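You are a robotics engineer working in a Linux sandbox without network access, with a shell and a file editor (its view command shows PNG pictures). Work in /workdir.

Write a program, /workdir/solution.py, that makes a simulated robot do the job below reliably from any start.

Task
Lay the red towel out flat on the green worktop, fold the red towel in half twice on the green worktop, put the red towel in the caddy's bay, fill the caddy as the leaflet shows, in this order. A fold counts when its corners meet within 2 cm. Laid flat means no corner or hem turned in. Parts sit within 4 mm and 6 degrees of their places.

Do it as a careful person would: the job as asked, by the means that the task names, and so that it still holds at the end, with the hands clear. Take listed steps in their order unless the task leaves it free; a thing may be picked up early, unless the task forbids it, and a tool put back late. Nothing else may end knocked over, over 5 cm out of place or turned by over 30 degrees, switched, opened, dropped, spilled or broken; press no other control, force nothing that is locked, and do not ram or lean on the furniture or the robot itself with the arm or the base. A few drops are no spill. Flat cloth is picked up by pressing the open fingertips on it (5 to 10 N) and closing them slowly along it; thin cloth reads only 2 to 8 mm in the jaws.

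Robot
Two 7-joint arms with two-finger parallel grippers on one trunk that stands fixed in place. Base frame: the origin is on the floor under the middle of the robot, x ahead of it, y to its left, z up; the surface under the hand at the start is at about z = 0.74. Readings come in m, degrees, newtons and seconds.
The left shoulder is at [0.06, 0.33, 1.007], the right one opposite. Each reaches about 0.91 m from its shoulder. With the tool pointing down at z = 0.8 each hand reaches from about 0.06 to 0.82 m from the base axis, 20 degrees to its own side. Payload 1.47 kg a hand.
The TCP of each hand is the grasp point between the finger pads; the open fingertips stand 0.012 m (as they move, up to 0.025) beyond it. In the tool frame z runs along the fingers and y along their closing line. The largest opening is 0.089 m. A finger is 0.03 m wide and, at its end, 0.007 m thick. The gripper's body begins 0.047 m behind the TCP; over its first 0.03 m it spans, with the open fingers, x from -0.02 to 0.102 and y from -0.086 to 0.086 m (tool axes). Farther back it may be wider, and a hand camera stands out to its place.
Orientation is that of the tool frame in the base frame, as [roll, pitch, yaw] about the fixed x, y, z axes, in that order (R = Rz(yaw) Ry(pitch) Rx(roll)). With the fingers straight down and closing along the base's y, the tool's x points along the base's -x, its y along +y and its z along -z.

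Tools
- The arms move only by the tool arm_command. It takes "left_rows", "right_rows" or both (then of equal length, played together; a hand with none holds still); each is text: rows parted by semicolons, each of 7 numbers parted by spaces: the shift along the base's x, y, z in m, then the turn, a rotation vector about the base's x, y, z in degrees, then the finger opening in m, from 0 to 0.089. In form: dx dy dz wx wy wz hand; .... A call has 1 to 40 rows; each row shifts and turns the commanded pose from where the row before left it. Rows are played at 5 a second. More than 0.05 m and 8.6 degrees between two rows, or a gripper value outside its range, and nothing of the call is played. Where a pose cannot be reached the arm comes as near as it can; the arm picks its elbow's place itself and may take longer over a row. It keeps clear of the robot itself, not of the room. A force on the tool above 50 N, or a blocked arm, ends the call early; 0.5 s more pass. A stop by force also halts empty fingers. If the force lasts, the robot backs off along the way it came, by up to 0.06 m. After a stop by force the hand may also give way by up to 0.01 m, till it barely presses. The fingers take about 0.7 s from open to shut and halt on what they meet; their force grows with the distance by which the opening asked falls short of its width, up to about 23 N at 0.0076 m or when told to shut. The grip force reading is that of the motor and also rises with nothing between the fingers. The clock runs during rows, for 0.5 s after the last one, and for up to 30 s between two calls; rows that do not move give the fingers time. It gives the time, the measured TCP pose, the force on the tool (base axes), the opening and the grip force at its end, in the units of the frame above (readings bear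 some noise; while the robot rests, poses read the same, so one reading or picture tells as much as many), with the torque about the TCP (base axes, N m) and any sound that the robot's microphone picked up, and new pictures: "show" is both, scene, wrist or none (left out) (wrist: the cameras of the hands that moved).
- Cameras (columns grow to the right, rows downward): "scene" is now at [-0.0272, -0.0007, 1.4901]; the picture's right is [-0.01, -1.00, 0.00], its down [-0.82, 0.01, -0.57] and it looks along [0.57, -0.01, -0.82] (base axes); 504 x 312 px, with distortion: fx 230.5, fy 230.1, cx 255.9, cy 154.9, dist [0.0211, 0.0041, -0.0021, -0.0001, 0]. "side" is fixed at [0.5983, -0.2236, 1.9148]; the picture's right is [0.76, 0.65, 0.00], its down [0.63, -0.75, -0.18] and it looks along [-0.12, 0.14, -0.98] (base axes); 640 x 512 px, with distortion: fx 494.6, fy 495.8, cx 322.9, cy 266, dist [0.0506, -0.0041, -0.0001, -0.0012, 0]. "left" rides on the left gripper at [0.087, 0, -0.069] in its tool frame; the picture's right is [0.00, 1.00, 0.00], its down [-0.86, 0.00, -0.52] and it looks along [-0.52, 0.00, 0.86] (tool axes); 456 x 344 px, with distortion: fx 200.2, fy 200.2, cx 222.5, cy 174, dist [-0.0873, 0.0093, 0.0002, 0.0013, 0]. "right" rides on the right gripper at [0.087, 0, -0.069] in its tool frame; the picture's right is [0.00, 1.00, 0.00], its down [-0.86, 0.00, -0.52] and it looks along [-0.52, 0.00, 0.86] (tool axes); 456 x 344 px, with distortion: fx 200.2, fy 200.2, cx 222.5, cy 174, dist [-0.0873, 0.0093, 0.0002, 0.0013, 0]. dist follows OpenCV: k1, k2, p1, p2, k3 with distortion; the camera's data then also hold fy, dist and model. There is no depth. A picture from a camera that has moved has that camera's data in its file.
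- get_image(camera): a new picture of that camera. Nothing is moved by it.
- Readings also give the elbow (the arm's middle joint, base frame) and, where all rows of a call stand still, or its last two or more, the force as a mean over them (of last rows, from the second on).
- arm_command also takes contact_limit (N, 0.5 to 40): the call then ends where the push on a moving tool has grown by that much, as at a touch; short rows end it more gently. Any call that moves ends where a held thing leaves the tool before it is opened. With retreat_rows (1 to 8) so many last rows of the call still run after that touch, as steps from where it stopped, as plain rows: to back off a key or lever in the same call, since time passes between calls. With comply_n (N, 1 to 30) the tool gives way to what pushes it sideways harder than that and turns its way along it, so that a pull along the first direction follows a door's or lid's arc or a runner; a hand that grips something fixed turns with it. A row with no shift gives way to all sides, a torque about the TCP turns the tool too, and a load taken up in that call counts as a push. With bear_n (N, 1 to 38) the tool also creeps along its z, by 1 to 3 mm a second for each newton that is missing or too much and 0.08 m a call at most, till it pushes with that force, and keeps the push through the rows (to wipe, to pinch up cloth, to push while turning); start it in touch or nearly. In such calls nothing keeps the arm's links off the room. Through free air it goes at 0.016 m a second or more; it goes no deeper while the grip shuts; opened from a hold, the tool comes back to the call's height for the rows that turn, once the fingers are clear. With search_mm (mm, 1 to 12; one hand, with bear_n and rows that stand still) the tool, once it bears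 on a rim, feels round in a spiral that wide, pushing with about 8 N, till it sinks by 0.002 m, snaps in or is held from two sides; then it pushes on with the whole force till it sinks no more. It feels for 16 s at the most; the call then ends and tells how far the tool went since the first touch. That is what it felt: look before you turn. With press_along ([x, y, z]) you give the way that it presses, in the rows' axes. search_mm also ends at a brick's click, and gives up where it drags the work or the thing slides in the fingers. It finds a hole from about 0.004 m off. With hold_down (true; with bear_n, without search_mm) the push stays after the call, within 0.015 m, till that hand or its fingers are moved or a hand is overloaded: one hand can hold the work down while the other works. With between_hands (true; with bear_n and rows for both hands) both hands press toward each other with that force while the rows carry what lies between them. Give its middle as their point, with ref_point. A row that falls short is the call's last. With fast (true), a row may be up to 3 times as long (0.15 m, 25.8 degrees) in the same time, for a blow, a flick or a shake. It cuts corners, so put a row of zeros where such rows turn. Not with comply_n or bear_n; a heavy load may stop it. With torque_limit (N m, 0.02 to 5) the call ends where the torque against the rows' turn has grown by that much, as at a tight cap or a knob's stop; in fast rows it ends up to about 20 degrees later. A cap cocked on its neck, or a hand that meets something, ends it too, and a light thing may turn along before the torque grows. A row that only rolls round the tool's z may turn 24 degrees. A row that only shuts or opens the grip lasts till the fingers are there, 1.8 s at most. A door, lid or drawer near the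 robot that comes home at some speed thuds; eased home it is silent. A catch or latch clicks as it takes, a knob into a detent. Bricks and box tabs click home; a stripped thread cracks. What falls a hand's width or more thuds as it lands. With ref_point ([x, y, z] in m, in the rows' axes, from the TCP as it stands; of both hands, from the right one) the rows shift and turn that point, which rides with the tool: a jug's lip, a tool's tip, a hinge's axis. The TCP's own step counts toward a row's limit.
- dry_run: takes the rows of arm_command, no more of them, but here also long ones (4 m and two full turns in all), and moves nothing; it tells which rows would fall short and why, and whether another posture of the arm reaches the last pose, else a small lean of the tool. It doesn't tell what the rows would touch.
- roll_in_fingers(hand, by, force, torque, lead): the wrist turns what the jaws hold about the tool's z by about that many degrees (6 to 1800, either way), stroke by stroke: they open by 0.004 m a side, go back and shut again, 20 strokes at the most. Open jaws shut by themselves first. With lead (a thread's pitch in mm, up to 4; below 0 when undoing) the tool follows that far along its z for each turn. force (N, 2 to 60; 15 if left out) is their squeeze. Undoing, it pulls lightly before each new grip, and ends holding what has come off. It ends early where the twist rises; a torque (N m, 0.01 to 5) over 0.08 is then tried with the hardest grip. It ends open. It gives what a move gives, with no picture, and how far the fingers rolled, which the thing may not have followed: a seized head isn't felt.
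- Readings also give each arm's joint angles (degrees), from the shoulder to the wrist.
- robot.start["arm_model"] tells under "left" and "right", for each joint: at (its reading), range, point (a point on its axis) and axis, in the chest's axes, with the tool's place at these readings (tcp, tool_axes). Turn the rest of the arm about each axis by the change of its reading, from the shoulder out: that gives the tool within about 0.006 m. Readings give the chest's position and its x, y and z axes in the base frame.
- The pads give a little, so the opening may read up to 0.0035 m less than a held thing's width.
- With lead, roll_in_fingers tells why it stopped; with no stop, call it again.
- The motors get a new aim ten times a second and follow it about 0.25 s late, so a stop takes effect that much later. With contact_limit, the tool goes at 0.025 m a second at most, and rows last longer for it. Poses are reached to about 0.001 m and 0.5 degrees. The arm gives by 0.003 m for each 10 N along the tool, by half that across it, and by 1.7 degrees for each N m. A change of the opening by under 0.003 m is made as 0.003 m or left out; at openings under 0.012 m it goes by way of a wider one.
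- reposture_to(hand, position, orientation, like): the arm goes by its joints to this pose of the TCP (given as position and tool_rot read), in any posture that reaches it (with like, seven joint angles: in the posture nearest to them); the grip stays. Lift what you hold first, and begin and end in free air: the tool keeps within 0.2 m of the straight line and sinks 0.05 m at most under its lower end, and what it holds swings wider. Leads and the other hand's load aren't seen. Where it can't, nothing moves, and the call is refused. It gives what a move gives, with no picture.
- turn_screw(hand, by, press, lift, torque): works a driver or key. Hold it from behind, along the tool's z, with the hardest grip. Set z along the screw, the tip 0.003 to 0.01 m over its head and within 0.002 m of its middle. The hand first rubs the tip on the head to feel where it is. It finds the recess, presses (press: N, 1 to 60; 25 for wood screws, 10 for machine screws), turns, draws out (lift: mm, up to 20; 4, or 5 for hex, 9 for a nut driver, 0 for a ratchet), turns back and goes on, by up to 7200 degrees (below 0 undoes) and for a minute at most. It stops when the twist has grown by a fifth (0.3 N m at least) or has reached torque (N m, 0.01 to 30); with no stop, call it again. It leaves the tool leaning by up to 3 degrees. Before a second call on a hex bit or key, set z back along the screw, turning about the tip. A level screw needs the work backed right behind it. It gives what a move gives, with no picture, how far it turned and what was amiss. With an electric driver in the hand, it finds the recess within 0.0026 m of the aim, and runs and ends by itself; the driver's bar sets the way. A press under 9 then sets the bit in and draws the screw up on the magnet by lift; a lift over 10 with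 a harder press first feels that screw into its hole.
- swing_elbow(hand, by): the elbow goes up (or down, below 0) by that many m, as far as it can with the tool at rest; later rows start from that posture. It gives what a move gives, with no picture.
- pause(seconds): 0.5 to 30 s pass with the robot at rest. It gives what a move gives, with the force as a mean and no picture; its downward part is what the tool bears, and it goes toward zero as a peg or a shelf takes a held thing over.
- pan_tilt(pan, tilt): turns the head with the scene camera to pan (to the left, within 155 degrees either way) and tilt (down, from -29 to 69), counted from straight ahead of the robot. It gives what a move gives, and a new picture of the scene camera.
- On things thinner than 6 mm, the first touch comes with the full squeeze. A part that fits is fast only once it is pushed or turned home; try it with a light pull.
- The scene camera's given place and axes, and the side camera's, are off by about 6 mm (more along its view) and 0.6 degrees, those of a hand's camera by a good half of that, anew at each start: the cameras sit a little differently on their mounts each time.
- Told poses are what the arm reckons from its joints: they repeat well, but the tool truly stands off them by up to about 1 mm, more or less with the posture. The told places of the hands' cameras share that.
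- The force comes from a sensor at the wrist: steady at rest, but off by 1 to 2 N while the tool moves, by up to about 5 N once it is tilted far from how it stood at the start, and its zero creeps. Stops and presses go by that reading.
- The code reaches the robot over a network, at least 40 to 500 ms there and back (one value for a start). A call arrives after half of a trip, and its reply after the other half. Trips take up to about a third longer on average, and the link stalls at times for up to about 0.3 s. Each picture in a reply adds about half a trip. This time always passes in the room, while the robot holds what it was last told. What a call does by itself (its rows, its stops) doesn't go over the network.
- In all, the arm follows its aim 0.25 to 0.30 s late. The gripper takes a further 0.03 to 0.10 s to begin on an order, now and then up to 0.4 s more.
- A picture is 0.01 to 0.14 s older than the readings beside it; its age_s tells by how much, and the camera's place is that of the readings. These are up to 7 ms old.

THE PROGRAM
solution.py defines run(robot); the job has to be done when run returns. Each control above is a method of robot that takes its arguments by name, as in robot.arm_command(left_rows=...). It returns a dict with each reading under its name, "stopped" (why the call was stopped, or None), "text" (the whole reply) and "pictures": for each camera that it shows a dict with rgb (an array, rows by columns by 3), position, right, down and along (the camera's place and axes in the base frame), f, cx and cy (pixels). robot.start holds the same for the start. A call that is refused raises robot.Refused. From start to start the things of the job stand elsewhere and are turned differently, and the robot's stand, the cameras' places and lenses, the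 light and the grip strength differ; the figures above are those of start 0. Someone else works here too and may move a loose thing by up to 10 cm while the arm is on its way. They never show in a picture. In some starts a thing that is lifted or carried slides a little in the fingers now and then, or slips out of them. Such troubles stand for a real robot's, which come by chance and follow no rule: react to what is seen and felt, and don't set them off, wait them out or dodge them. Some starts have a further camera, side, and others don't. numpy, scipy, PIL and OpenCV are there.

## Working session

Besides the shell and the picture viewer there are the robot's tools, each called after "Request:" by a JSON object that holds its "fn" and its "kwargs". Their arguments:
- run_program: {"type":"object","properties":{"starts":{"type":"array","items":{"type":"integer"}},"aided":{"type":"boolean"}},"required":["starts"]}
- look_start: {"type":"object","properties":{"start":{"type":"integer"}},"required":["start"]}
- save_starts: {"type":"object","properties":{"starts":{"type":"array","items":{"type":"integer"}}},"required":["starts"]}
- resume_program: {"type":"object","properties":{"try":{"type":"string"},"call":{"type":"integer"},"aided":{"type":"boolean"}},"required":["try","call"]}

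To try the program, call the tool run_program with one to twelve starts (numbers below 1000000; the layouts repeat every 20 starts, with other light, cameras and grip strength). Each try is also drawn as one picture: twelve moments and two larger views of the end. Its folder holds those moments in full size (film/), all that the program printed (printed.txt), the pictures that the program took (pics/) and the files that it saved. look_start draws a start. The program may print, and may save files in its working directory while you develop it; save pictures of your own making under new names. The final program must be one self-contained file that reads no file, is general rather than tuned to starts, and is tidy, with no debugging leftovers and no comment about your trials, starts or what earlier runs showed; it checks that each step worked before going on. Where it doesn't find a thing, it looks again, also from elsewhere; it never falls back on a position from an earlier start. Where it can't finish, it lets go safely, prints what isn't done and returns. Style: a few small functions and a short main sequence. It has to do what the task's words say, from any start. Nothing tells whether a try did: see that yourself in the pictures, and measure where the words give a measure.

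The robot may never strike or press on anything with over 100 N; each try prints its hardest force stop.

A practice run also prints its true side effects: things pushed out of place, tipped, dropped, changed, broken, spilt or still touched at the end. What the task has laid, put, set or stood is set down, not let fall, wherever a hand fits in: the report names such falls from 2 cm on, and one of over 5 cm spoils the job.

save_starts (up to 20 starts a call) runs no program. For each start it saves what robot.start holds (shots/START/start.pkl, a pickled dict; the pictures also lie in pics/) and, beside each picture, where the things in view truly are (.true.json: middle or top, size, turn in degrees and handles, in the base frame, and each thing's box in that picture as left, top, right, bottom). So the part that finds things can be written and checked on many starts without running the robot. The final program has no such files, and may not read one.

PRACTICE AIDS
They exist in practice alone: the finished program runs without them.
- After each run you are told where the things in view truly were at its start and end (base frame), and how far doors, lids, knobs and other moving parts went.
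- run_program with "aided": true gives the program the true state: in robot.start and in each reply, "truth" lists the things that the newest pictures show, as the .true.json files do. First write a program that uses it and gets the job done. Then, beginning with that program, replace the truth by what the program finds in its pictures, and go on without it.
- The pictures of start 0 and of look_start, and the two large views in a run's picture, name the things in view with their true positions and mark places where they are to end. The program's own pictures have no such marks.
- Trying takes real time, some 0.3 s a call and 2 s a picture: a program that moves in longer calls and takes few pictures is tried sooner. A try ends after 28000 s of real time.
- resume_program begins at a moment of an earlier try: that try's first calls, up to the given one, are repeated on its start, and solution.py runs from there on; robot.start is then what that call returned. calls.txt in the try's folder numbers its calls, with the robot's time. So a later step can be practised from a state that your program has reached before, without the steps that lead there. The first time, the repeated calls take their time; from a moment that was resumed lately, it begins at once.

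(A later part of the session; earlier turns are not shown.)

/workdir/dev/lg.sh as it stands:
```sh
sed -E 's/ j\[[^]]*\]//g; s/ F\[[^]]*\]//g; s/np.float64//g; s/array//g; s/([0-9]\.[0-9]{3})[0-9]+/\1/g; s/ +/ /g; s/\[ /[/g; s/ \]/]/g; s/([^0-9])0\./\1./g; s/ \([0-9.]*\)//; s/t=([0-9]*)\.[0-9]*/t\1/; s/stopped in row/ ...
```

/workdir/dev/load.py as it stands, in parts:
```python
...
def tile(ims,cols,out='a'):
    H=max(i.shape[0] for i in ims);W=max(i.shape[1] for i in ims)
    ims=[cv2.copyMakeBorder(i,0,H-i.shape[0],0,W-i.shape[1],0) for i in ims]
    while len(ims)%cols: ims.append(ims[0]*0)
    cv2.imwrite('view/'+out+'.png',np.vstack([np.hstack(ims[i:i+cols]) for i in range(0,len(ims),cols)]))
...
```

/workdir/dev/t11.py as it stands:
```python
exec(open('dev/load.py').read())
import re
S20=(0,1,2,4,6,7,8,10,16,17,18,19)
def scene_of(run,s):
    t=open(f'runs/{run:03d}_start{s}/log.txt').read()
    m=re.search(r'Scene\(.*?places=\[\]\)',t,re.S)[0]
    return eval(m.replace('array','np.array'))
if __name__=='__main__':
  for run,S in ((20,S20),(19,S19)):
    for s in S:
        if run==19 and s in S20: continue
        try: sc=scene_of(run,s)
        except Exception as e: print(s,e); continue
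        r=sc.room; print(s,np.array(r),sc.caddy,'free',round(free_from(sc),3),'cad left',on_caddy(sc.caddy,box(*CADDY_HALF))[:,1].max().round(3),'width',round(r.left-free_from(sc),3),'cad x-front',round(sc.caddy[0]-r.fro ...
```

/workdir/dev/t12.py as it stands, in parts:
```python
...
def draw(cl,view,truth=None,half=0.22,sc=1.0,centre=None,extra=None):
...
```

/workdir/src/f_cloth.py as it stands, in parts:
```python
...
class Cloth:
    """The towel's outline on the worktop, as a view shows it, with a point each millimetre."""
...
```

View /workdir/view/a.png

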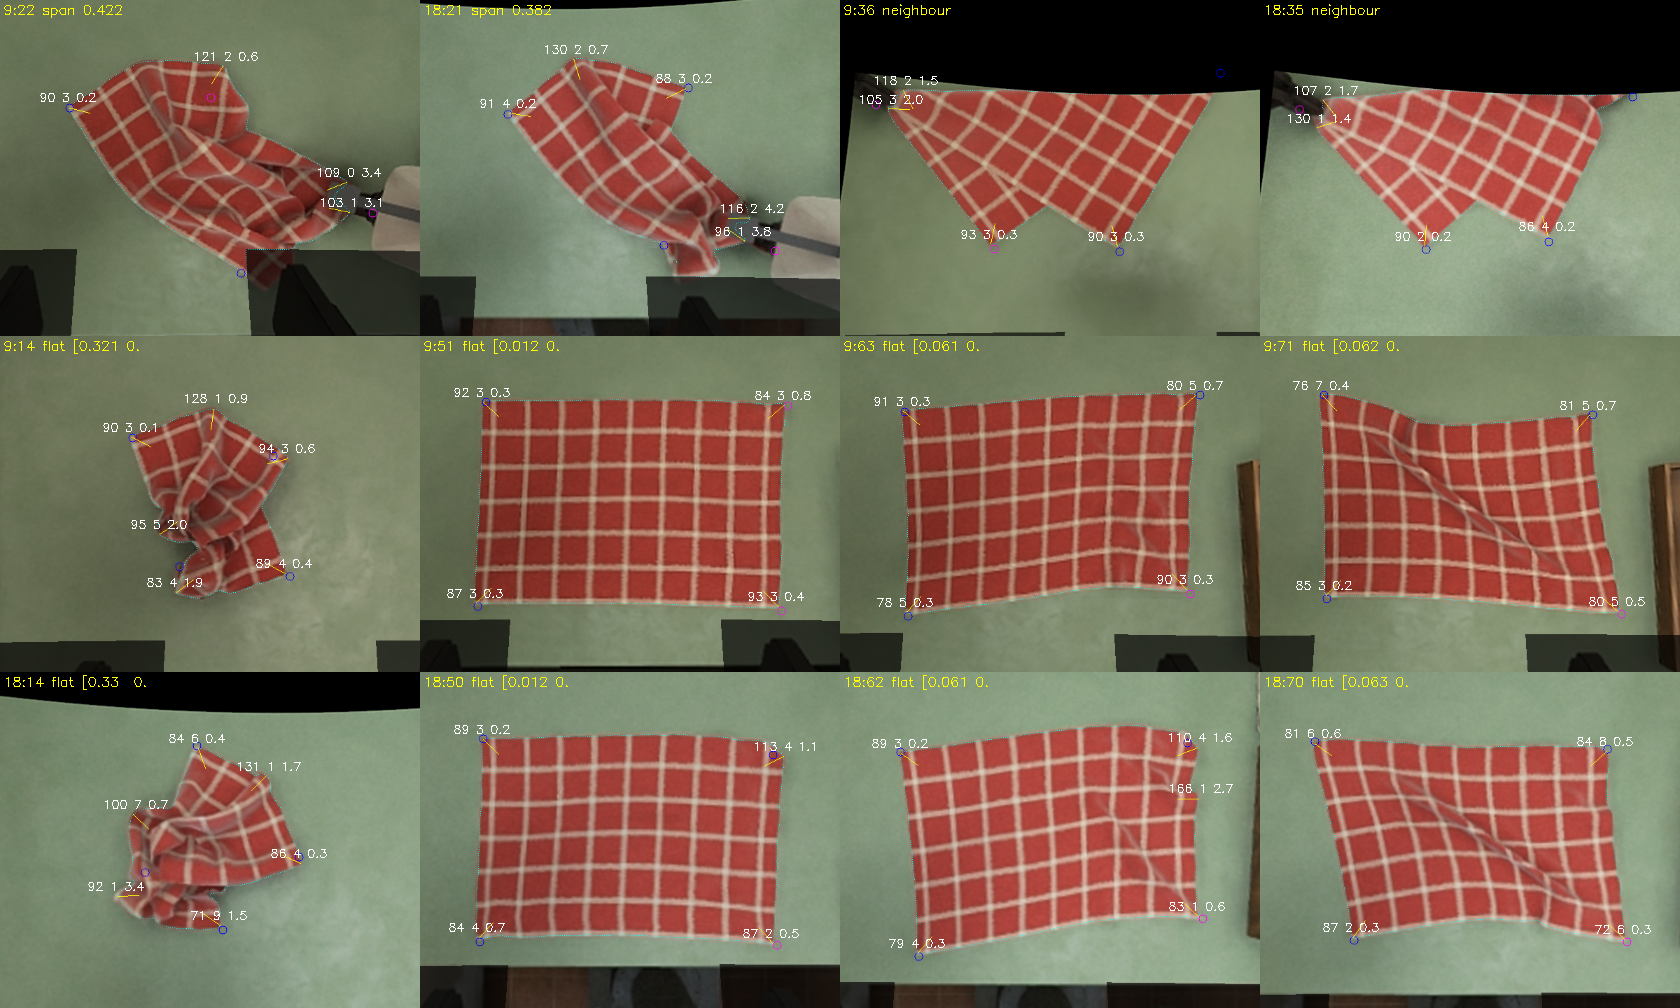

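```bash
cd /workdir && cat src/f_cloth.py src/e_scene.py; cat dev/pv.py; cat dev/t17.py
```

```text
# ---------------------------------------------------------------- seeing the towel

TOWEL_LENGTH, TOWEL_WIDTH, STRIPE_PITCH = 0.45, 0.30, 0.05
Tip = namedtuple("Tip", "xy inward angle blunt bent")


class Cloth:
    """The towel's outline on the worktop, as a view shows it, with a point each millimetre."""

    def __init__(self, view, scene):
        room = scene.room
        self.plan = plan = Plan(view, (room.front - 0.06, free_from(scene) - 0.2), (room.front + 0.57, room.left), TABLE + 0.002)
        off_caddy = (abs(turned(plan.xy - scene.caddy[:2], -scene.caddy[2])) > CADDY_HALF + 0.012).any(-1)
        off_leaflet = (plan.xy[..., 0] < room.leaflet_foot - 0.015) | (plan.xy[..., 1] > room.leaflet_left + 0.03)
        cover = np.exp(plan.light - worktop_nearby(plan, plan.light)) * (plan.red + 1.5 * plan.blue)
        red = ((cover > 0.37) | (plan.red > 0.6)) & ndimage.binary_dilation(plan.red > 0.6, iterations=13)
        red &= off_caddy & off_leaflet & (plan.xy[..., 0] > room.front + 0.004)
        patches = blobs(ndimage.binary_opening(ndimage.binary_closing(red, iterations=2), iterations=2), 1500)
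        if not patches:
            raise Failed("the towel was not found")
        self.mask = ndimage.binary_fill_holes(patches[0])
        self.middle, self.area = plan.xy[self.mask].mean(0), self.mask.sum() * plan.step ** 2
        cells = max(cv2.findContours(np.uint8(self.mask), cv2.RETR_EXTERNAL, cv2.CHAIN_APPROX_NONE)[0], key=len)[:, 0, ::-1]
        self.edge = evenly(ndimage.gaussian_filter1d(plan.low + cells * plan.step, 1.5, axis=0, mode="wrap"))
        self.visible = plan.sample(ndimage.binary_erosion(plan.seen, iterations=5) * 1.0, self.edge) > 0.5

    def tips(self):
        """The pointed places of the outline."""
        before, after = (np.roll(self.edge, k, axis=0) - self.edge for k in (25, -25))
        opening = (bearing(before.T) - bearing(after.T)) % 360
        sharpest = (opening == ndimage.minimum_filter1d(opening, 45, mode="wrap")) & (opening < 140)
        in_view = ndimage.minimum_filter1d(self.visible, 51, mode="wrap")
        return [self.tip_at(index) for index in np.flatnonzero(sharpest & in_view)]

    def tip_at(self, index):
        sides = [self.edge.take(index + way * np.arange(8, 45), axis=0, mode="wrap") for way in (-1, 1)]
        middles = [side.mean(0) for side in sides]
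        ways = [np.linalg.svd(side - m)[2][0] for side, m in zip(sides, middles)]
        ways = [way * np.sign(way @ (m - self.edge[index])) for way, m in zip(ways, middles)]
        bent = max(np.std((side - m) @ turned(way, 90)) for side, m, way in zip(sides, middles, ways))
        meeting = middles[0] + ways[0] * np.linalg.lstsq(np.array([ways[0], -ways[1]]).T, middles[1] - middles[0], rcond=None)[0][0]
        near = self.edge.take(index + np.arange(-20, 21), axis=0, mode="wrap")
        angle = (bearing(ways[0]) - bearing(ways[1])) % 360
        inward = bearing(ways[1]) + angle / 2
        return Tip(near[(near @ unit(inward)).argmin()], inward, angle, length(near - meeting).min(), bent)

    def frame(self, heading):
        """The bearing, near this one, of a side of the rectangle round the outline, and the outline along and across it."""
        heading += wrap(cv2.minAreaRect(np.float32(self.edge * 1000))[2] - heading, 90)
        return heading, turned(self.edge - self.middle, -heading)

    def corner(self, toward):
        """The outline's farthest point along that diagonal of its frame which has about this bearing."""
        toward = self.frame(toward - 45)[0] + 45
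        return Tip(self.edge[(self.edge @ unit(toward)).argmax()], toward + 180, 90, 0, 0)

    def weave(self):
        """The bearing, up to a quarter turn, along which most of the stripes run."""
        inner = ndimage.binary_erosion(self.mask, iterations=8) & self.plan.seen
        slope = np.gradient(ndimage.gaussian_filter(np.nan_to_num(self.plan.red), 2))
        slope = (slope[0] + 1j * slope[1])[inner]
        return np.angle(np.sum(slope ** 4 / (abs(slope) ** 2 + 1e-9)), deg=True) / 4

    def thread(self, heading):
        """A map of the distance along the weave in about this direction, read from the stripes that cross it."""
        plain = (self.plan.xy - self.middle) @ unit(heading)
        inner = ndimage.binary_erosion(self.mask, iterations=3) & self.plan.seen
        wave = np.where(inner, self.plan.red - self.plan.red[inner].mean(), 0) * np.exp(-2j * np.pi * plain / STRIPE_PITCH)
        wave = ndimage.gaussian_filter(wave, 22)
        return plain + np.angle(wave / wave[inner].mean()) * STRIPE_PITCH / (2 * np.pi)

    def sides(self, heading):
        """For the outline's two sides that face against and along a heading: their points and their places on the weave."""
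        heading, local = self.frame(heading)
        low, high = local.min(0), local.max(0)
        between = (local[:, 1] > low[1] + 0.035) & (local[:, 1] < high[1] - 0.035)
        sides = [self.edge[between & (way * local[:, 0] > 0)] for way in (-1, 1)]
        thread = self.thread(heading)
        return sides, [self.plan.sample(thread, side) for side in sides], thread

    def halving_line(self, heading, insets, bias):
        """The ends, so far inside the outline, of the thread in about this direction that halves the cloth."""
        _, ends, thread = self.sides(heading + 90)
        half = np.mean([np.median(end) for end in ends]) + bias
        heading = self.frame(heading)[0]
        inside = [side + way * inset * unit(heading) for side, way, inset in zip(self.sides(heading)[0], (1, -1), insets)]
        return np.array([side[np.argsort(abs(self.plan.sample(thread, side) - half))[:15]].mean(0) for side in inside])


def evenly(loop):
    """A closed line with its points a millimetre apart."""
    loop = np.vstack([loop, loop[:1]])
    along = np.append(0, np.cumsum(length(np.diff(loop, axis=0))))
    return np.stack([np.interp(np.arange(0, along[-1], 0.001), along, values) for values in loop.T], -1)


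# ---------------------------------------------------------------- keeping clear, looking about

def shell(low, high):
    """Points on the faces of a box, about 2 cm apart."""
    axes = [np.linspace(a, b, int((b - a) / 0.02) + 2) for a, b in zip(low, high)]
    points = np.stack(np.meshgrid(*axes), -1).reshape(-1, 3)
    return points[(np.isclose(points, low) | np.isclose(points, high)).any(1)]


HAND_BODY = np.vstack([shell((-0.02, -0.086, -0.077), (0.102, 0.086, -0.047)),
                       shell((-0.05, -0.06, -0.15), (0.115, 0.06, -0.077))])


def hand_points(p, load=None):
    half = max(p[6] / 2, load.radius if load else 0)
    finger = np.array([[x, half + y, z] for x in (-0.015, 0.015) for y, z in ((0.008, 0.015), (0.012, -0.015), (0.03, -0.045))])
    points = [HAND_BODY, finger, finger * [1, -1, 1]]
    if load:
        points.append(surface([(0, load.radius), (0.04, load.radius)], Place(load.grip * UP, -UP)))
    return attitude(p).apply(np.vstack(points)) + p[:3]


def clearance(scene, p, load=None, but=None):
    """The gap between the hand with its load and the walls, leaflet, caddy and condiments other than one."""
    room, points = scene.room, hand_points(p, load)
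    x, y, z = points.T
    leaflet = [0.94 * (room.leaflet_foot - x) + 0.34 * (z - TABLE), y - room.leaflet_left, room.right + 0.1 - y, z - TABLE - 0.27]
    caddy = [*(abs(turned(points[:, :2] - scene.caddy[:2], -scene.caddy[2])) - CADDY_HALF).T, z - RIM]
    gaps = [y - room.right, room.left - y, room.leaflet_foot + 0.2 - x, np.max(leaflet, axis=0), np.max(caddy, axis=0)]
    for item, place in scene.places:
        if item is not but:
            up = np.clip((points - place.foot) @ place.axis, 0, item.height - item.radius)
            gaps.append(length(points - place.foot - np.outer(up, place.axis)) - item.radius)
    return np.min(gaps)


def wrist_allows(hand, p):
    return abs(p[3] - azimuth(hand, p)) < 168


def viewpoint(hand, xy, height, heading=0.0):
    """The pose whose camera sees this place from above, at this height over the worktop."""
    way = unit(heading)
    for lean in (20, 12, 4, -4, -12):
        back = 0.087 - 0.0015 * lean + height * np.tan(np.radians(lean - 15))
        p = pose(xy - way * back, TABLE + height - 0.095, heading, OPEN, way * lean)
        if wrist_out(hand, p) > 0.15:
            break
    return in_reach(hand, p)


def travel(arms, hand, goal, over):
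    """Go to a pose: up, across at no less than a height, and down."""
    start = arms.at(hand)
    high = [in_reach(hand, changed(p, z=max(start[2], goal[2], over))) for p in (start, goal)]
    if arms.move({hand: high + [goal]}):
        raise Failed(f"the {hand} hand did not get to its place")


def look_from(arms, hand, xy, height, heading=0.0, over=0.95):
    travel(arms, hand, viewpoint(hand, np.asarray(xy, float), height, heading), over)
    return arms.look(hand)


Scene = namedtuple("Scene", "room caddy places")
REST = {LEFT: pose((0.33, 0.3), 1.27, 0, OPEN, (20, 0)), RIGHT: pose((0.33, -0.33), 1.27, 0, OPEN, (20, 0))}


def park(arms, hand):
    travel(arms, hand, in_reach(hand, pose((0.38, 1.1 * SHOULDER[hand][1]), 1.12, 0, OPEN)), 0.95)


def get_ready(arms):
    """Bring both hands to rest above the worktop, cameras forward, and survey it."""
    arms.move({hand: [changed(arms.at(hand), z=1.1), changed(REST[hand], z=1.15, heading=arms.at(hand)[3], lean=(0, 0))] for hand in REST})
    for hand in REST:
        arms.unwind(hand, REST[hand])
    views = {hand: arms.look(hand) for hand in REST}
    room = find_room(views.values())
    return Scene(room, locate_caddy(arms, room, [views[RIGHT]]), [])


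def locate_caddy(arms, room, views=(), empty=range(4)):
    spots = [(room.front + x, room.right + y) for x, y in ((0.17, 0.45), (0.22, 0.35), (0.2, 0.55))]
    for view in chain(views, (look_from(arms, RIGHT, spot, 0.42) for spot in spots)):
        caddy = find_caddy(view, room, empty)
        if caddy is not None:
            return caddy
    raise Failed("the caddy was not found")


def calibrate(arms, scene, hand):
    """Find where the hand's camera sits, from its fingertips against the bare worktop."""
    for x, y in ((0.2, 0.0), (0.26, 0.05), (0.23, -0.03)):
        spot = (scene.room.front + x, free_from(scene) + 0.1 + y)
        travel(arms, hand, in_reach(hand, pose(spot, 0.86, 0, OPEN)), 1.05)
        shift, contrast = camera_shift(arms.look(hand), arms.width(hand))
        log('shift', hand, shift * 1000, contrast)  #DEV
        if contrast > 0.3 and length(shift) < 0.015:
            arms.camera_shift[hand] = shift
            break
    park(arms, hand)


def free_from(scene):
    """The y from which the worktop, to the left of the caddy and the leaflet, is free for the towel."""
    return max(on_caddy(scene.caddy, box(*CADDY_HALF))[:, 1].max() + 0.04, scene.room.leaflet_left + 0.08)
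# pv.py run cols scale hx hy key[@n] starts : plan views of the look that precedes a log line starting with key
exec(open('dev/t12.py').read().split("if __name__=='__main__':\n    ims")[0])
run,cols,sc,hx,hy=int(sys.argv[1]),int(sys.argv[2]),float(sys.argv[3]),float(sys.argv[4]),float(sys.argv[5]); ims=[]
for spec in sys.argv[6:]:
    key,ss=spec.split(':'); key,_,nth=key.partition('@')
    for s in ss.split(','):
        scn=scene_of(run,s); hits=[]; last=None
        for l in open(f'runs/{run:03d}_start{s}/log.txt'):
            m=re.match(r'#(\d+) look',l)
            if m: last=int(m[1])
            if l.startswith(key) and last: hits.append((last,l))
        if key[0].isdigit(): hits=[(int(k),'') for k in key.split('+')]
        if nth: hits=[hits[int(n)] for n in nth.split('+') if -len(hits)<=int(n)<len(hits)]
        for c,l in hits:
            v=ld(run,s,c); cl=Cloth(v,scn); t=v.d['truth'].get('red towel',{})
            mid=(cl.edge.min(0)+cl.edge.max(0))/2
            im=draw(cl,v,t.get('own_corners'),(hx,hy),sc,mid)
            cv2.putText(im,f'{s}:{c} '+re.sub(r'(\.\d{3})\d+',r'\1',l.strip())[:14],(3,14),0,0.45,(0,255,255),1); ims.append(im)
tile(ims,cols)
exec(open('dev/t12.py').read().split("if __name__=='__main__':\n    ims")[0])
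def heaps():
    for run,s in [(22,0),(22,21),(22,1),(23,41),(21,2),(21,3),(22,24),(22,5),(22,25),(21,7),(21,8),(22,29),(21,11),(22,32),(21,18),(23,16)]:
        sc=scene_of(run,s); cs=[c for c in calls(run,s) if c>=13]; yield s,sc,ld(run,s,cs[0])
    for run,s in [(20,s) for s in S20]+[(19,s) for s in (3,11,13,14,15)]:
        try: sc=scene_of(run,s)
        except Exception:
            vs=[ld(run,s,c) for c in calls(run,s)][:2]; room=find_room(vs); sc=Scene(room,find_caddy([v for v in vs if v.d['hand']=='right'][0],room),[])
        vs=[ld(run,s,c) for c in calls(run,s)]; yield s+100,sc,[v for v in vs if v.d['hand']=='left'][0]
if __name__=='__main__':
  for s,sc,v in heaps():
    cl=Cloth(v,sc); C=np.array(v.d['truth']['red towel']['own_corners'])[:,:2]
    def nm(t): d=length(C-t.xy); return f'c{d.argmin()}' if d.min()<0.032 and d.argmin()>0 else '--'
    tips=cl.tips(); print(s,*[f'{nm(t)} r{length(t.xy-cl.middle)*1000:.0f} f{flaw(t):.2f} b{bearing(t.xy-cl.middle):.0f} i{wrap(t.inward-bearing(cl.middle-t.xy)):.0f}|' for t in sorted(tips,key=lambda t:flaw(t)-10*length(t.xy-cl.middle))[:5]])
```

```bash
cd /workdir && cat dev/t12.py; sh dev/lg.sh runs/024_start4/log.txt | sed -n 12,40p | cut -c1-260; echo; sh dev/lg.sh runs/024_start18/log.txt | sed -n 14,66p | cut -c1-260
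```

```text
exec(open('dev/t11.py').read().split("if __name__")[0])
def draw(cl,view,truth=None,half=0.22,sc=1.0,centre=None,extra=None):
    p=cl.plan; rows,cols=view.pixels(np.dstack([p.xy,np.full(p.xy.shape[:2],p.z)])).astype(np.float32)
    im=cv2.remap(view.picture['rgb'][...,::-1].copy(),cols,rows,cv2.INTER_CUBIC); im[~p.seen]//=3
    c=lambda xy:tuple(np.int32(p.cells(xy[:2])[::-1]).tolist())
    for e in cl.edge[::3]: cv2.circle(im,c(e),0,(255,255,0),-1)
    if truth is not None:
        for i,o in enumerate(np.array(truth)): cv2.circle(im,c(o),6,(255,0,0) if o[2]<0.745 else (255,0,255),1)
    labs=[]
    for t in cl.tips():
        cv2.line(im,c(t.xy),c(t.xy+unit(t.inward)*0.03),(0,255,255),1); labs.append((t.xy,f'{t.angle:.0f} {t.blunt*1000:.0f} {t.bent*1000:.1f}'))
    if extra: extra(im,c)
    m=np.int32(p.cells(cl.middle if centre is None else centre)); hx,hy=np.int32(np.broadcast_to(half,2)*1000)
    im=cv2.copyMakeBorder(im,400,400,400,400,0)[m[0]+400-hx:m[0]+400+hx,m[1]+400-hy:m[1]+400+hy][::-1,::-1].copy()
    im=cv2.resize(im,None,fx=sc,fy=sc)
    for xy,s in labs:
        q=(np.array([hx,hy])-(p.cells(xy)-m))*sc
        cv2.putText(im,s,(int(q[1])-30,int(q[0])-6),0,0.4,(255,255,255),1)
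    return im
if __name__=='__main__':
    ims=[]
    for s in S20:
        sc=scene_of(20,s); cs=calls(20,s)
        vs=[ld(20,s,c) for c in cs]; vs=[v for v in vs if v.d['hand']=='left'][-3:]
        v=vs[0]; cl=Cloth(v,sc); ims.append(draw(cl,v,v.d['truth']['red towel']['own_corners'],0.2))
    tile(ims,4)
#9 t29 R [.372 .067 .86] [0 0 0] w.088 
#10 look right [[362,458,741],[262,346,741],[398,252,741],[566,396,741]] .37
shift right [.607 .115 -.072] .766
#11 t34 R [.38 -.364 1.12] [0 0 0] w.088 
#12 t37 R [.35 -.152 .87] [0 0 0] w.088 
#13 t39 L [.407 .252 1.145] [0 12 0] w.088 
#14 look left [[362,458,741],[262,346,741],[398,252,741],[566,396,741]] .37
flat [.317 .133] .352 [(89,),(107,(1.2)),(88,(3.4)),(106,(3.0)),(105,(2.6))]
#15 t43 L [.401 .421 1.331] [0 20 0] w.088 
corner right ([.266,.347]),inward=(21.370),angle=(89.415),blunt=(.004),bent=(.000))
#16 t48 R [.3 .36 .832] [21 2 5] w.049 
#17 t49 R [.299 .361 .769] [21 2 5] w.049 
#18 t53 R [.301 .363 .767] [21 1 5] w.0 
FAILED a corner of the towel was missed
#19 t54 L [.4 .42 1.331] [0 20 0] w.054 
#20 t56 L [.4 .42 1.38] [0 20 0] w.054 
#21 t59 R [.3 .363 .766] [21 1 5] w.054 
#22 t60 R [.299 .361 .81] [21 1 5] w.054 
#23 t64 R [.351 -.153 .87] [0 0 0] w.088 
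#24 t67 L [.379 .363 1.12] [0 0 0] w.088 
#25 t68 R [.35 -.153 .87] [0 0 0] w.088 
#26 t71 L [.408 .254 1.145] [0 12 0] w.088 
#27 look left [[362,460,741],[259,345,741],[398,252,741],[566,396,741]] .37
flat [.308 .137] .356 [(87,),(108,(1.1)),(89,(3.4)),(100,(4.3)),(115,(2.1))]

shift right [3.426 1.292 -2.482] .711
#11 t31 R [.379 -.364 1.12] [0 0 0] w.088 
#12 t34 R [.372 -.265 .869] [0 0 0] w.088 
#13 t36 L [.382 .139 1.145] [0 20 0] w.088 
#14 look left [[525,339,741],[443,228,743],[547,119,741],[706,265,741]] .32
flat [.33 .153] .303 [(71,),(86,(4.1)),(131,(1.1)),(84,(5.8)),(100,(6.6)),(92,(1.2))]
#15 t40 L [.4 .421 1.33] [0 20 0] w.088 
corner right ([.449,.231]),inward=(55.614),angle=(71.478),blunt=(.008),bent=(.001))
#16 t44 R [.47 .261 .831] [56 1 2] w.049 
#17 t46 R [.469 .26 .769] [56 1 1] w.049 
#18 t54 R [.471 .262 .768] [55 1 2] w.005 
#19 t59 R [.4 -.072 .782] [75 0 0] w.003 
#20 t62 L [.408 .198 1.045] [0 20 0] w.088 
#21 look left [[381,51,741],[373,-108,758],[606,16,741],[568,274,742]] .46
span .382
corner left ([.569,.271]),inward=(-99.924),angle=(90.949),blunt=(.003),bent=(.000))
#22 t67 L [.563 .235 .83] [80 0 0] w.049 
#23 t68 L [.563 .235 .77] [80 0 0] w.049 
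#24 t72 L [.565 .235 .766] [80 1 0] w.001 
#25 t74 L [.563 .236 .826] [80 0 0] w.001 R [.4 -.071 .83] [75 0 0] w.003 
#26 t78 L [.587 .281 .825] [80 0 0] w.001 R [.377 -.115 .83] [75 0 0] w.003 STOP 20 (right hand): the force on the tool changed by as much as was aske
stretch .448 True
#27 t81 L [.251 .336 1.07] [90 -2 0] w.001 R [.25 -.108 1.07] [90 0 0] w.003 
lay 1 .442
#29 t83 swing right [-.163 -.01 .249] [-.125 -.064 .263] None
#30 t87 L [.6 .334 .774] [90 0 0] w.001 R [.6 -.106 .774] [90 0 0] w.003 
#31 t88 R [.601 -.107 .769] [90 0 0] w.003 
#32 t91 R [.6 -.128 .765] [90 0 0] w.049 
#33 t92 R [.6 -.129 .824] [90 0 0] w.049 
#34 t97 R [.341 -.014 1.004] [0 20 0] w.088 
#35 look right [[418,11,741],[625,-109,743],[407,186,743],[607,367,766]] .54
neighbour
corner right ([.425,.011]),inward=(16.552),angle=(86.180),blunt=(.004),bent=(.000))
#36 t100 R [.461 .022 .83] [17 0 0] w.049 
#37 t101 R [.46 .021 .77] [17 0 0] w.049 
#38 t105 R [.461 .023 .766] [17 0 0] w.002 
#39 t107 L [.599 .335 .83] [90 0 0] w.001 R [.46 .022 .825] [17 0 0] w.002 
#40 t108 L [.602 .339 .829] [90 0 0] w.001 R [.458 .018 .826] [17 0 0] w.002 STOP 4 (right hand): the force on the tool changed by as much as was aske
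stretch .351 True
#41 t111 L [.696 .287 1.071] [135 2 0] w.001 R [.693 -.061 1.069] [44 12 5] w.002 
lay -1 .345
#43 t116 L [.347 .286 .773] [135 0 0] w.001 R [.347 -.059 .773] [45 0 0] w.002 
#44 t116 L [.347 .286 .769] [135 0 0] w.001 R [.347 -.058 .769] [45 0 0] w.002 
#45 t119 L [.332 .302 .766] [135 0 0] w.049 R [.332 -.074 .767] [45 0 0] w.050 
#46 t121 L [.332 .303 .826] [135 0 0] w.049 R [.332 -.073 .827] [45 0 0] w.050 
#47 t123 R [.372 -.267 .87] [0 0 0] w.088 
#48 t128 L [.366 .187 1.145] [40 14 0] w.075 
#49 t130 L [.381 .138 1.144] [0 20 0] w.088 
#50 look left [[307,-92,750],[579,-86,741],[602,328,741],[312,333,741]] .97
flat [.012 .008] .908 [(87,),(113,(3.9)),(89,(2.9)),(84,(3.6))]
#51 t135 L [.355 .258 1.145] [94 6 0] w.026 
#52 t139 L [.343 .308 .81] [134 0 0] w.0 
#53 t143 R [.502 -.13 .869] [95 0 0] w.026 
```

```bash
cd /workdir && python3 dev/pv.py 24 2 1.6 0.2 0.27 flat@1:9,18 flat@0:4 span:4
```

```text
(no output)
```

View /workdir/view/a.png

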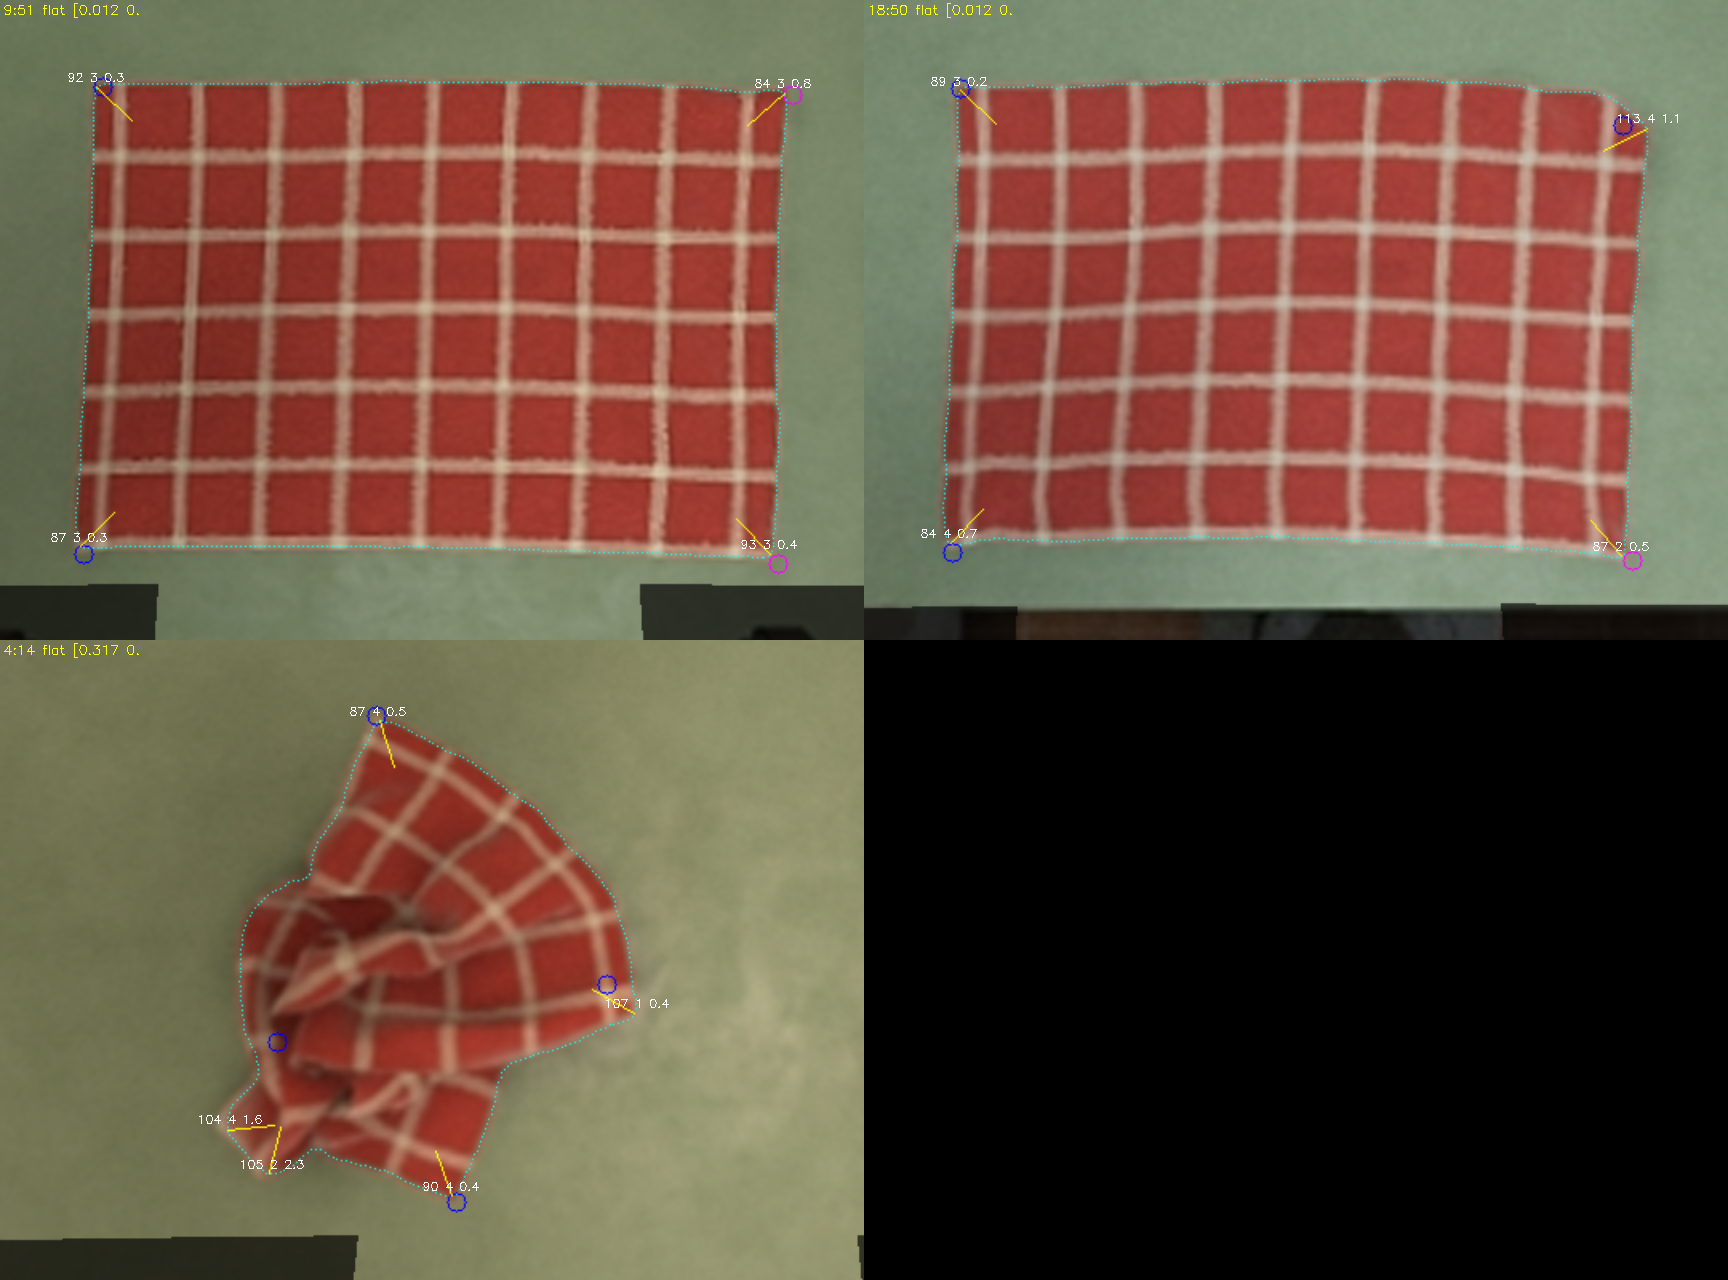

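```bash
cd /workdir && cat dev/hv.py; ls runs/024_start18/*.png | head; ls runs/024_start18/film; grep -n "^#18 \|^#17 " runs/024_start4/log.txt | cut -c1-200; python3 - <<'E'
import cv2,numpy as np,glob
ims=[]
for s in (9,18):
    for f in sorted(glob.glob(f'runs/024_start{s}/h*.png')):
        im=cv2.imread(f); ims.append(cv2.resize(im[40:300,60:380],None,fx=2.6,fy=2.6,interpolation=cv2.INTER_CUBIC))
cv2.imwrite('view/a.png',np.vstack([np.hstack(ims[:2]),np.hstack(ims[2:])]))
E
```

```text
# hv.py run n starts : hang pictures (first n) of each start
import sys,glob,cv2,numpy as np
run=int(sys.argv[1]); ks=[int(k) for k in sys.argv[2].split('+')]; cols=int(sys.argv[3]); ims=[]
for s in sys.argv[4].split(','):
    fs=sorted(glob.glob(f'runs/{run:03d}_start{s}/h*.png'))
    for k in ks:
        im=cv2.imread(fs[k]) if k<len(fs) else np.zeros((312,504,3),np.uint8)
        im=cv2.resize(im,(504,int(504*im.shape[0]/im.shape[1]))); c=np.zeros((312,504,3),np.uint8); c[:im.shape[0]]=im[:312]
        c=c[20:300,0:340].copy(); cv2.putText(c,f'{s} {fs[k][-8:-4] if k<len(fs) else ""}',(3,14),0,0.5,(0,255,255),1); ims.append(c)
while len(ims)%cols: ims.append(ims[0]*0)
cv2.imwrite('view/a.png',np.vstack([np.hstack(ims[i:i+cols]) for i in range(0,len(ims),cols)]))
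runs/024_start18/film.png
runs/024_start18/h028.png
runs/024_start18/h042.png
00_0s.png
01_18s.png
02_41s.png
03_54s.png
04_68s.png
05_82s.png
06_97s.png
07_112s.png
08_128s.png
09_143s.png
10_172s.png
11_185s.png
23:#17 t=49.4 (1.4) R [0.299 0.361 0.769] [21  2  5] F[0.3, -0.2, 0.3] w0.0499 j[ 58  71  33  46 -34  65  61] 
24:#18 t=53.0 (3.6) R [0.301 0.363 0.767] [21  1  5] F[0.7, -1.5, 6.3] w0.0 j[ 58  71  33  45 -34  66  60] 
```

View /workdir/view/a.png

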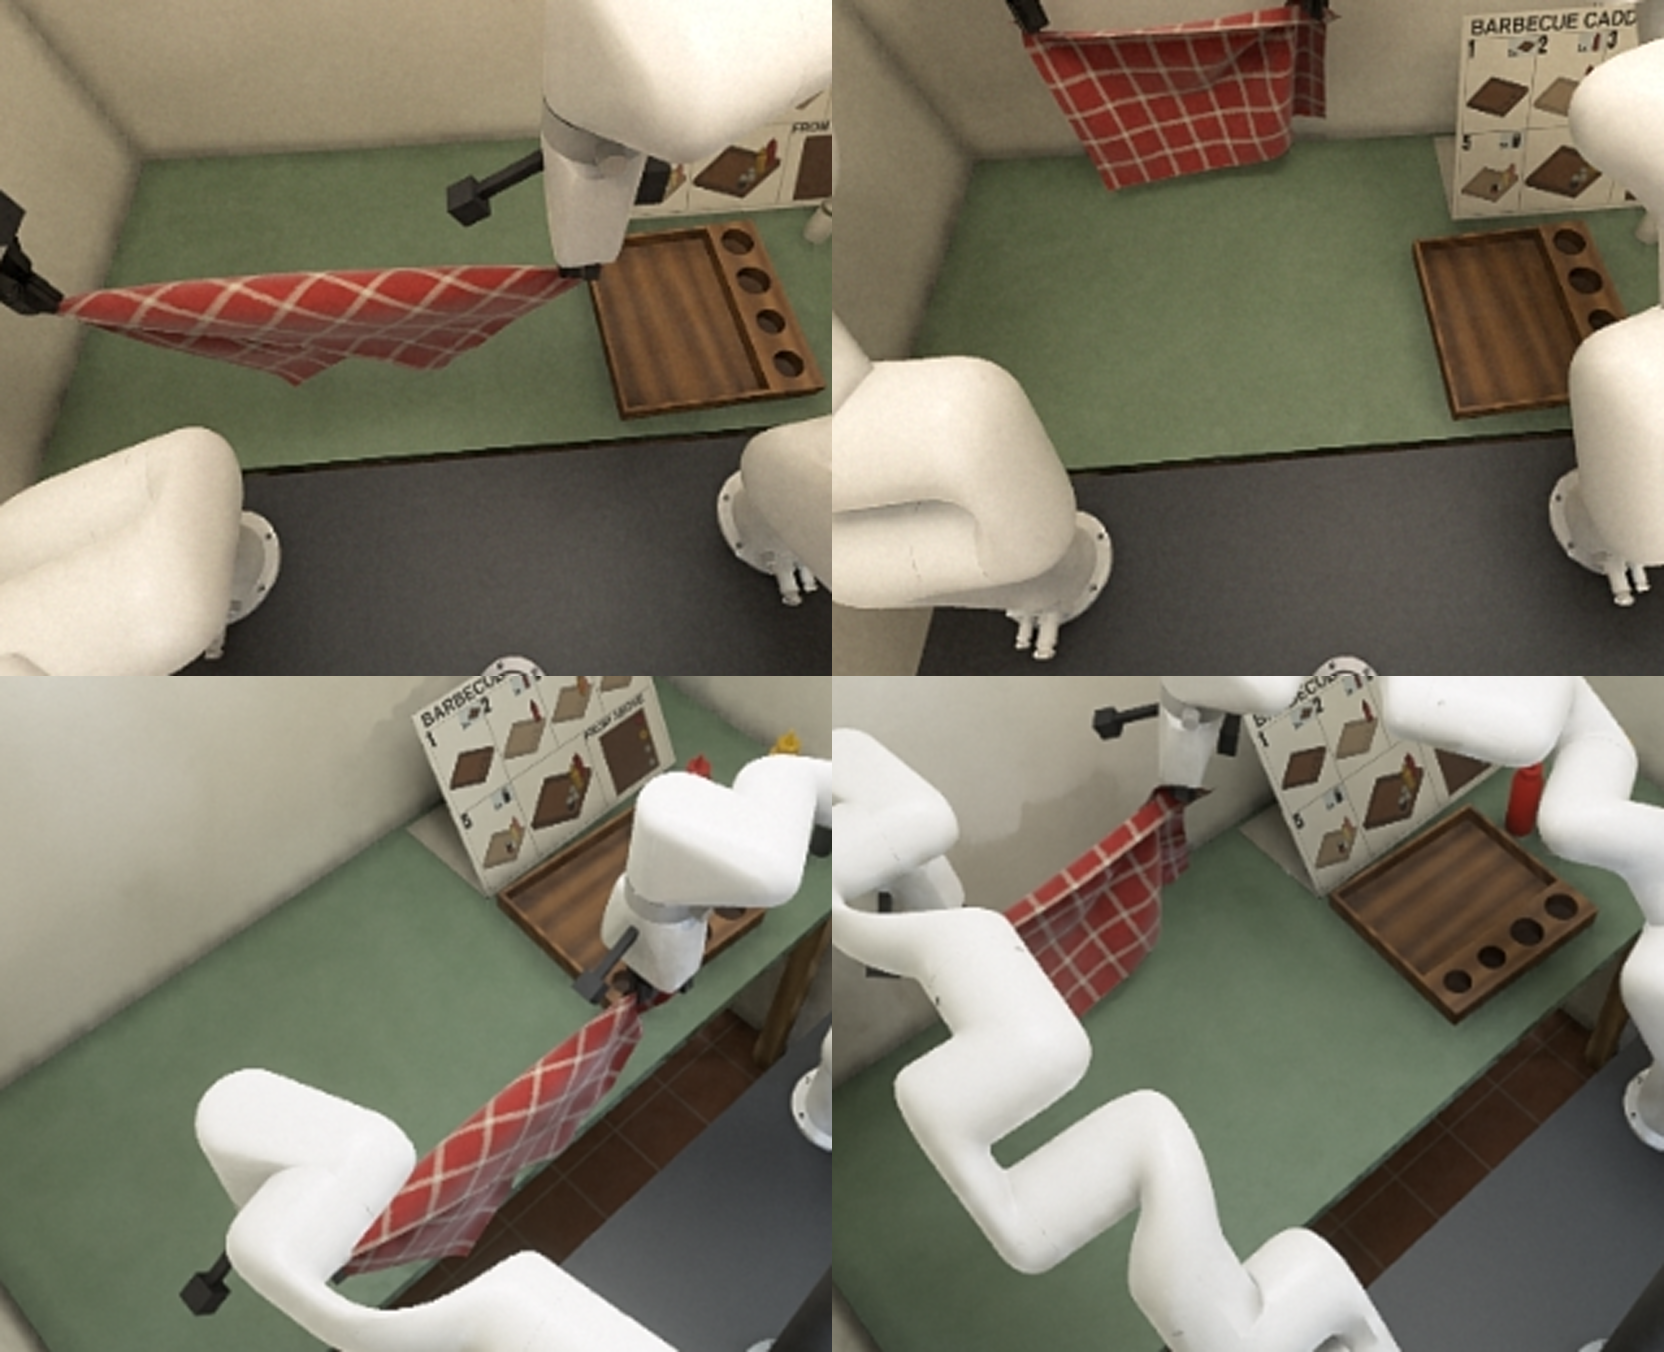

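```bash
cd /workdir && cat > dev/zc.py <<'E'
# zc.py run cols half corner start:calls ... : zoom on a true corner (index) in the given looks
exec(open('dev/t12.py').read().split("if __name__=='__main__':\n    ims")[0])
run,cols,half=int(sys.argv[1]),int(sys.argv[2]),float(sys.argv[3]); ims=[]
for spec in sys.argv[4:]:
    s,cs,ks=spec.split(':'); scn=scene_of(run,s)
    for c in cs.split(','):
        v=ld(run,s,int(c)); cl=Cloth(v,scn); C=np.array(v.d['truth']['red towel']['own_corners'])
        for k in ks:
            im=draw(cl,v,C,half,0.14/half,C[int(k),:2]); cv2.putText(im,f'{s}:{c} c{k} z{(C[int(k),2]-.74)*1000:.0f}',(3,14),0,0.45,(0,255,255),1); ims.append(im)
tile(ims,cols)
E
python3 dev/zc.py 24 6 0.07 18:14,50,62,70:1 9:14,51:1; grep look runs/024_start18/log.txt | tail -4;  grep look runs/024_start9/log.txt | tail -4
```

```text
#35 look right [[418, 11, 741], [625, -109, 743], [407, 186, 743], [607, 367, 766]] 0.54
#50 look left [[307, -92, 750], [579, -86, 741], [602, 328, 741], [312, 333, 741]] 0.97
#62 look left [[371, -148, 750], [622, -126, 741], [609, 284, 741], [317, 258, 742]] 0.9
#70 look left [[352, -135, 745], [627, -107, 741], [638, 311, 741], [354, 255, 744]] 0.83
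#36 look right [[395, 70, 741], [650, -74, 743], [399, 249, 745], [605, 418, 764]] 0.56
#51 look left [[258, -62, 745], [551, -71, 745], [556, 360, 741], [264, 372, 741]] 0.98
#63 look left [[299, -82, 745], [583, -96, 742], [559, 326, 741], [267, 321, 741]] 0.91
#71 look left [[274, -110, 746], [559, -69, 743], [587, 315, 741], [296, 311, 741]] 0.84
```

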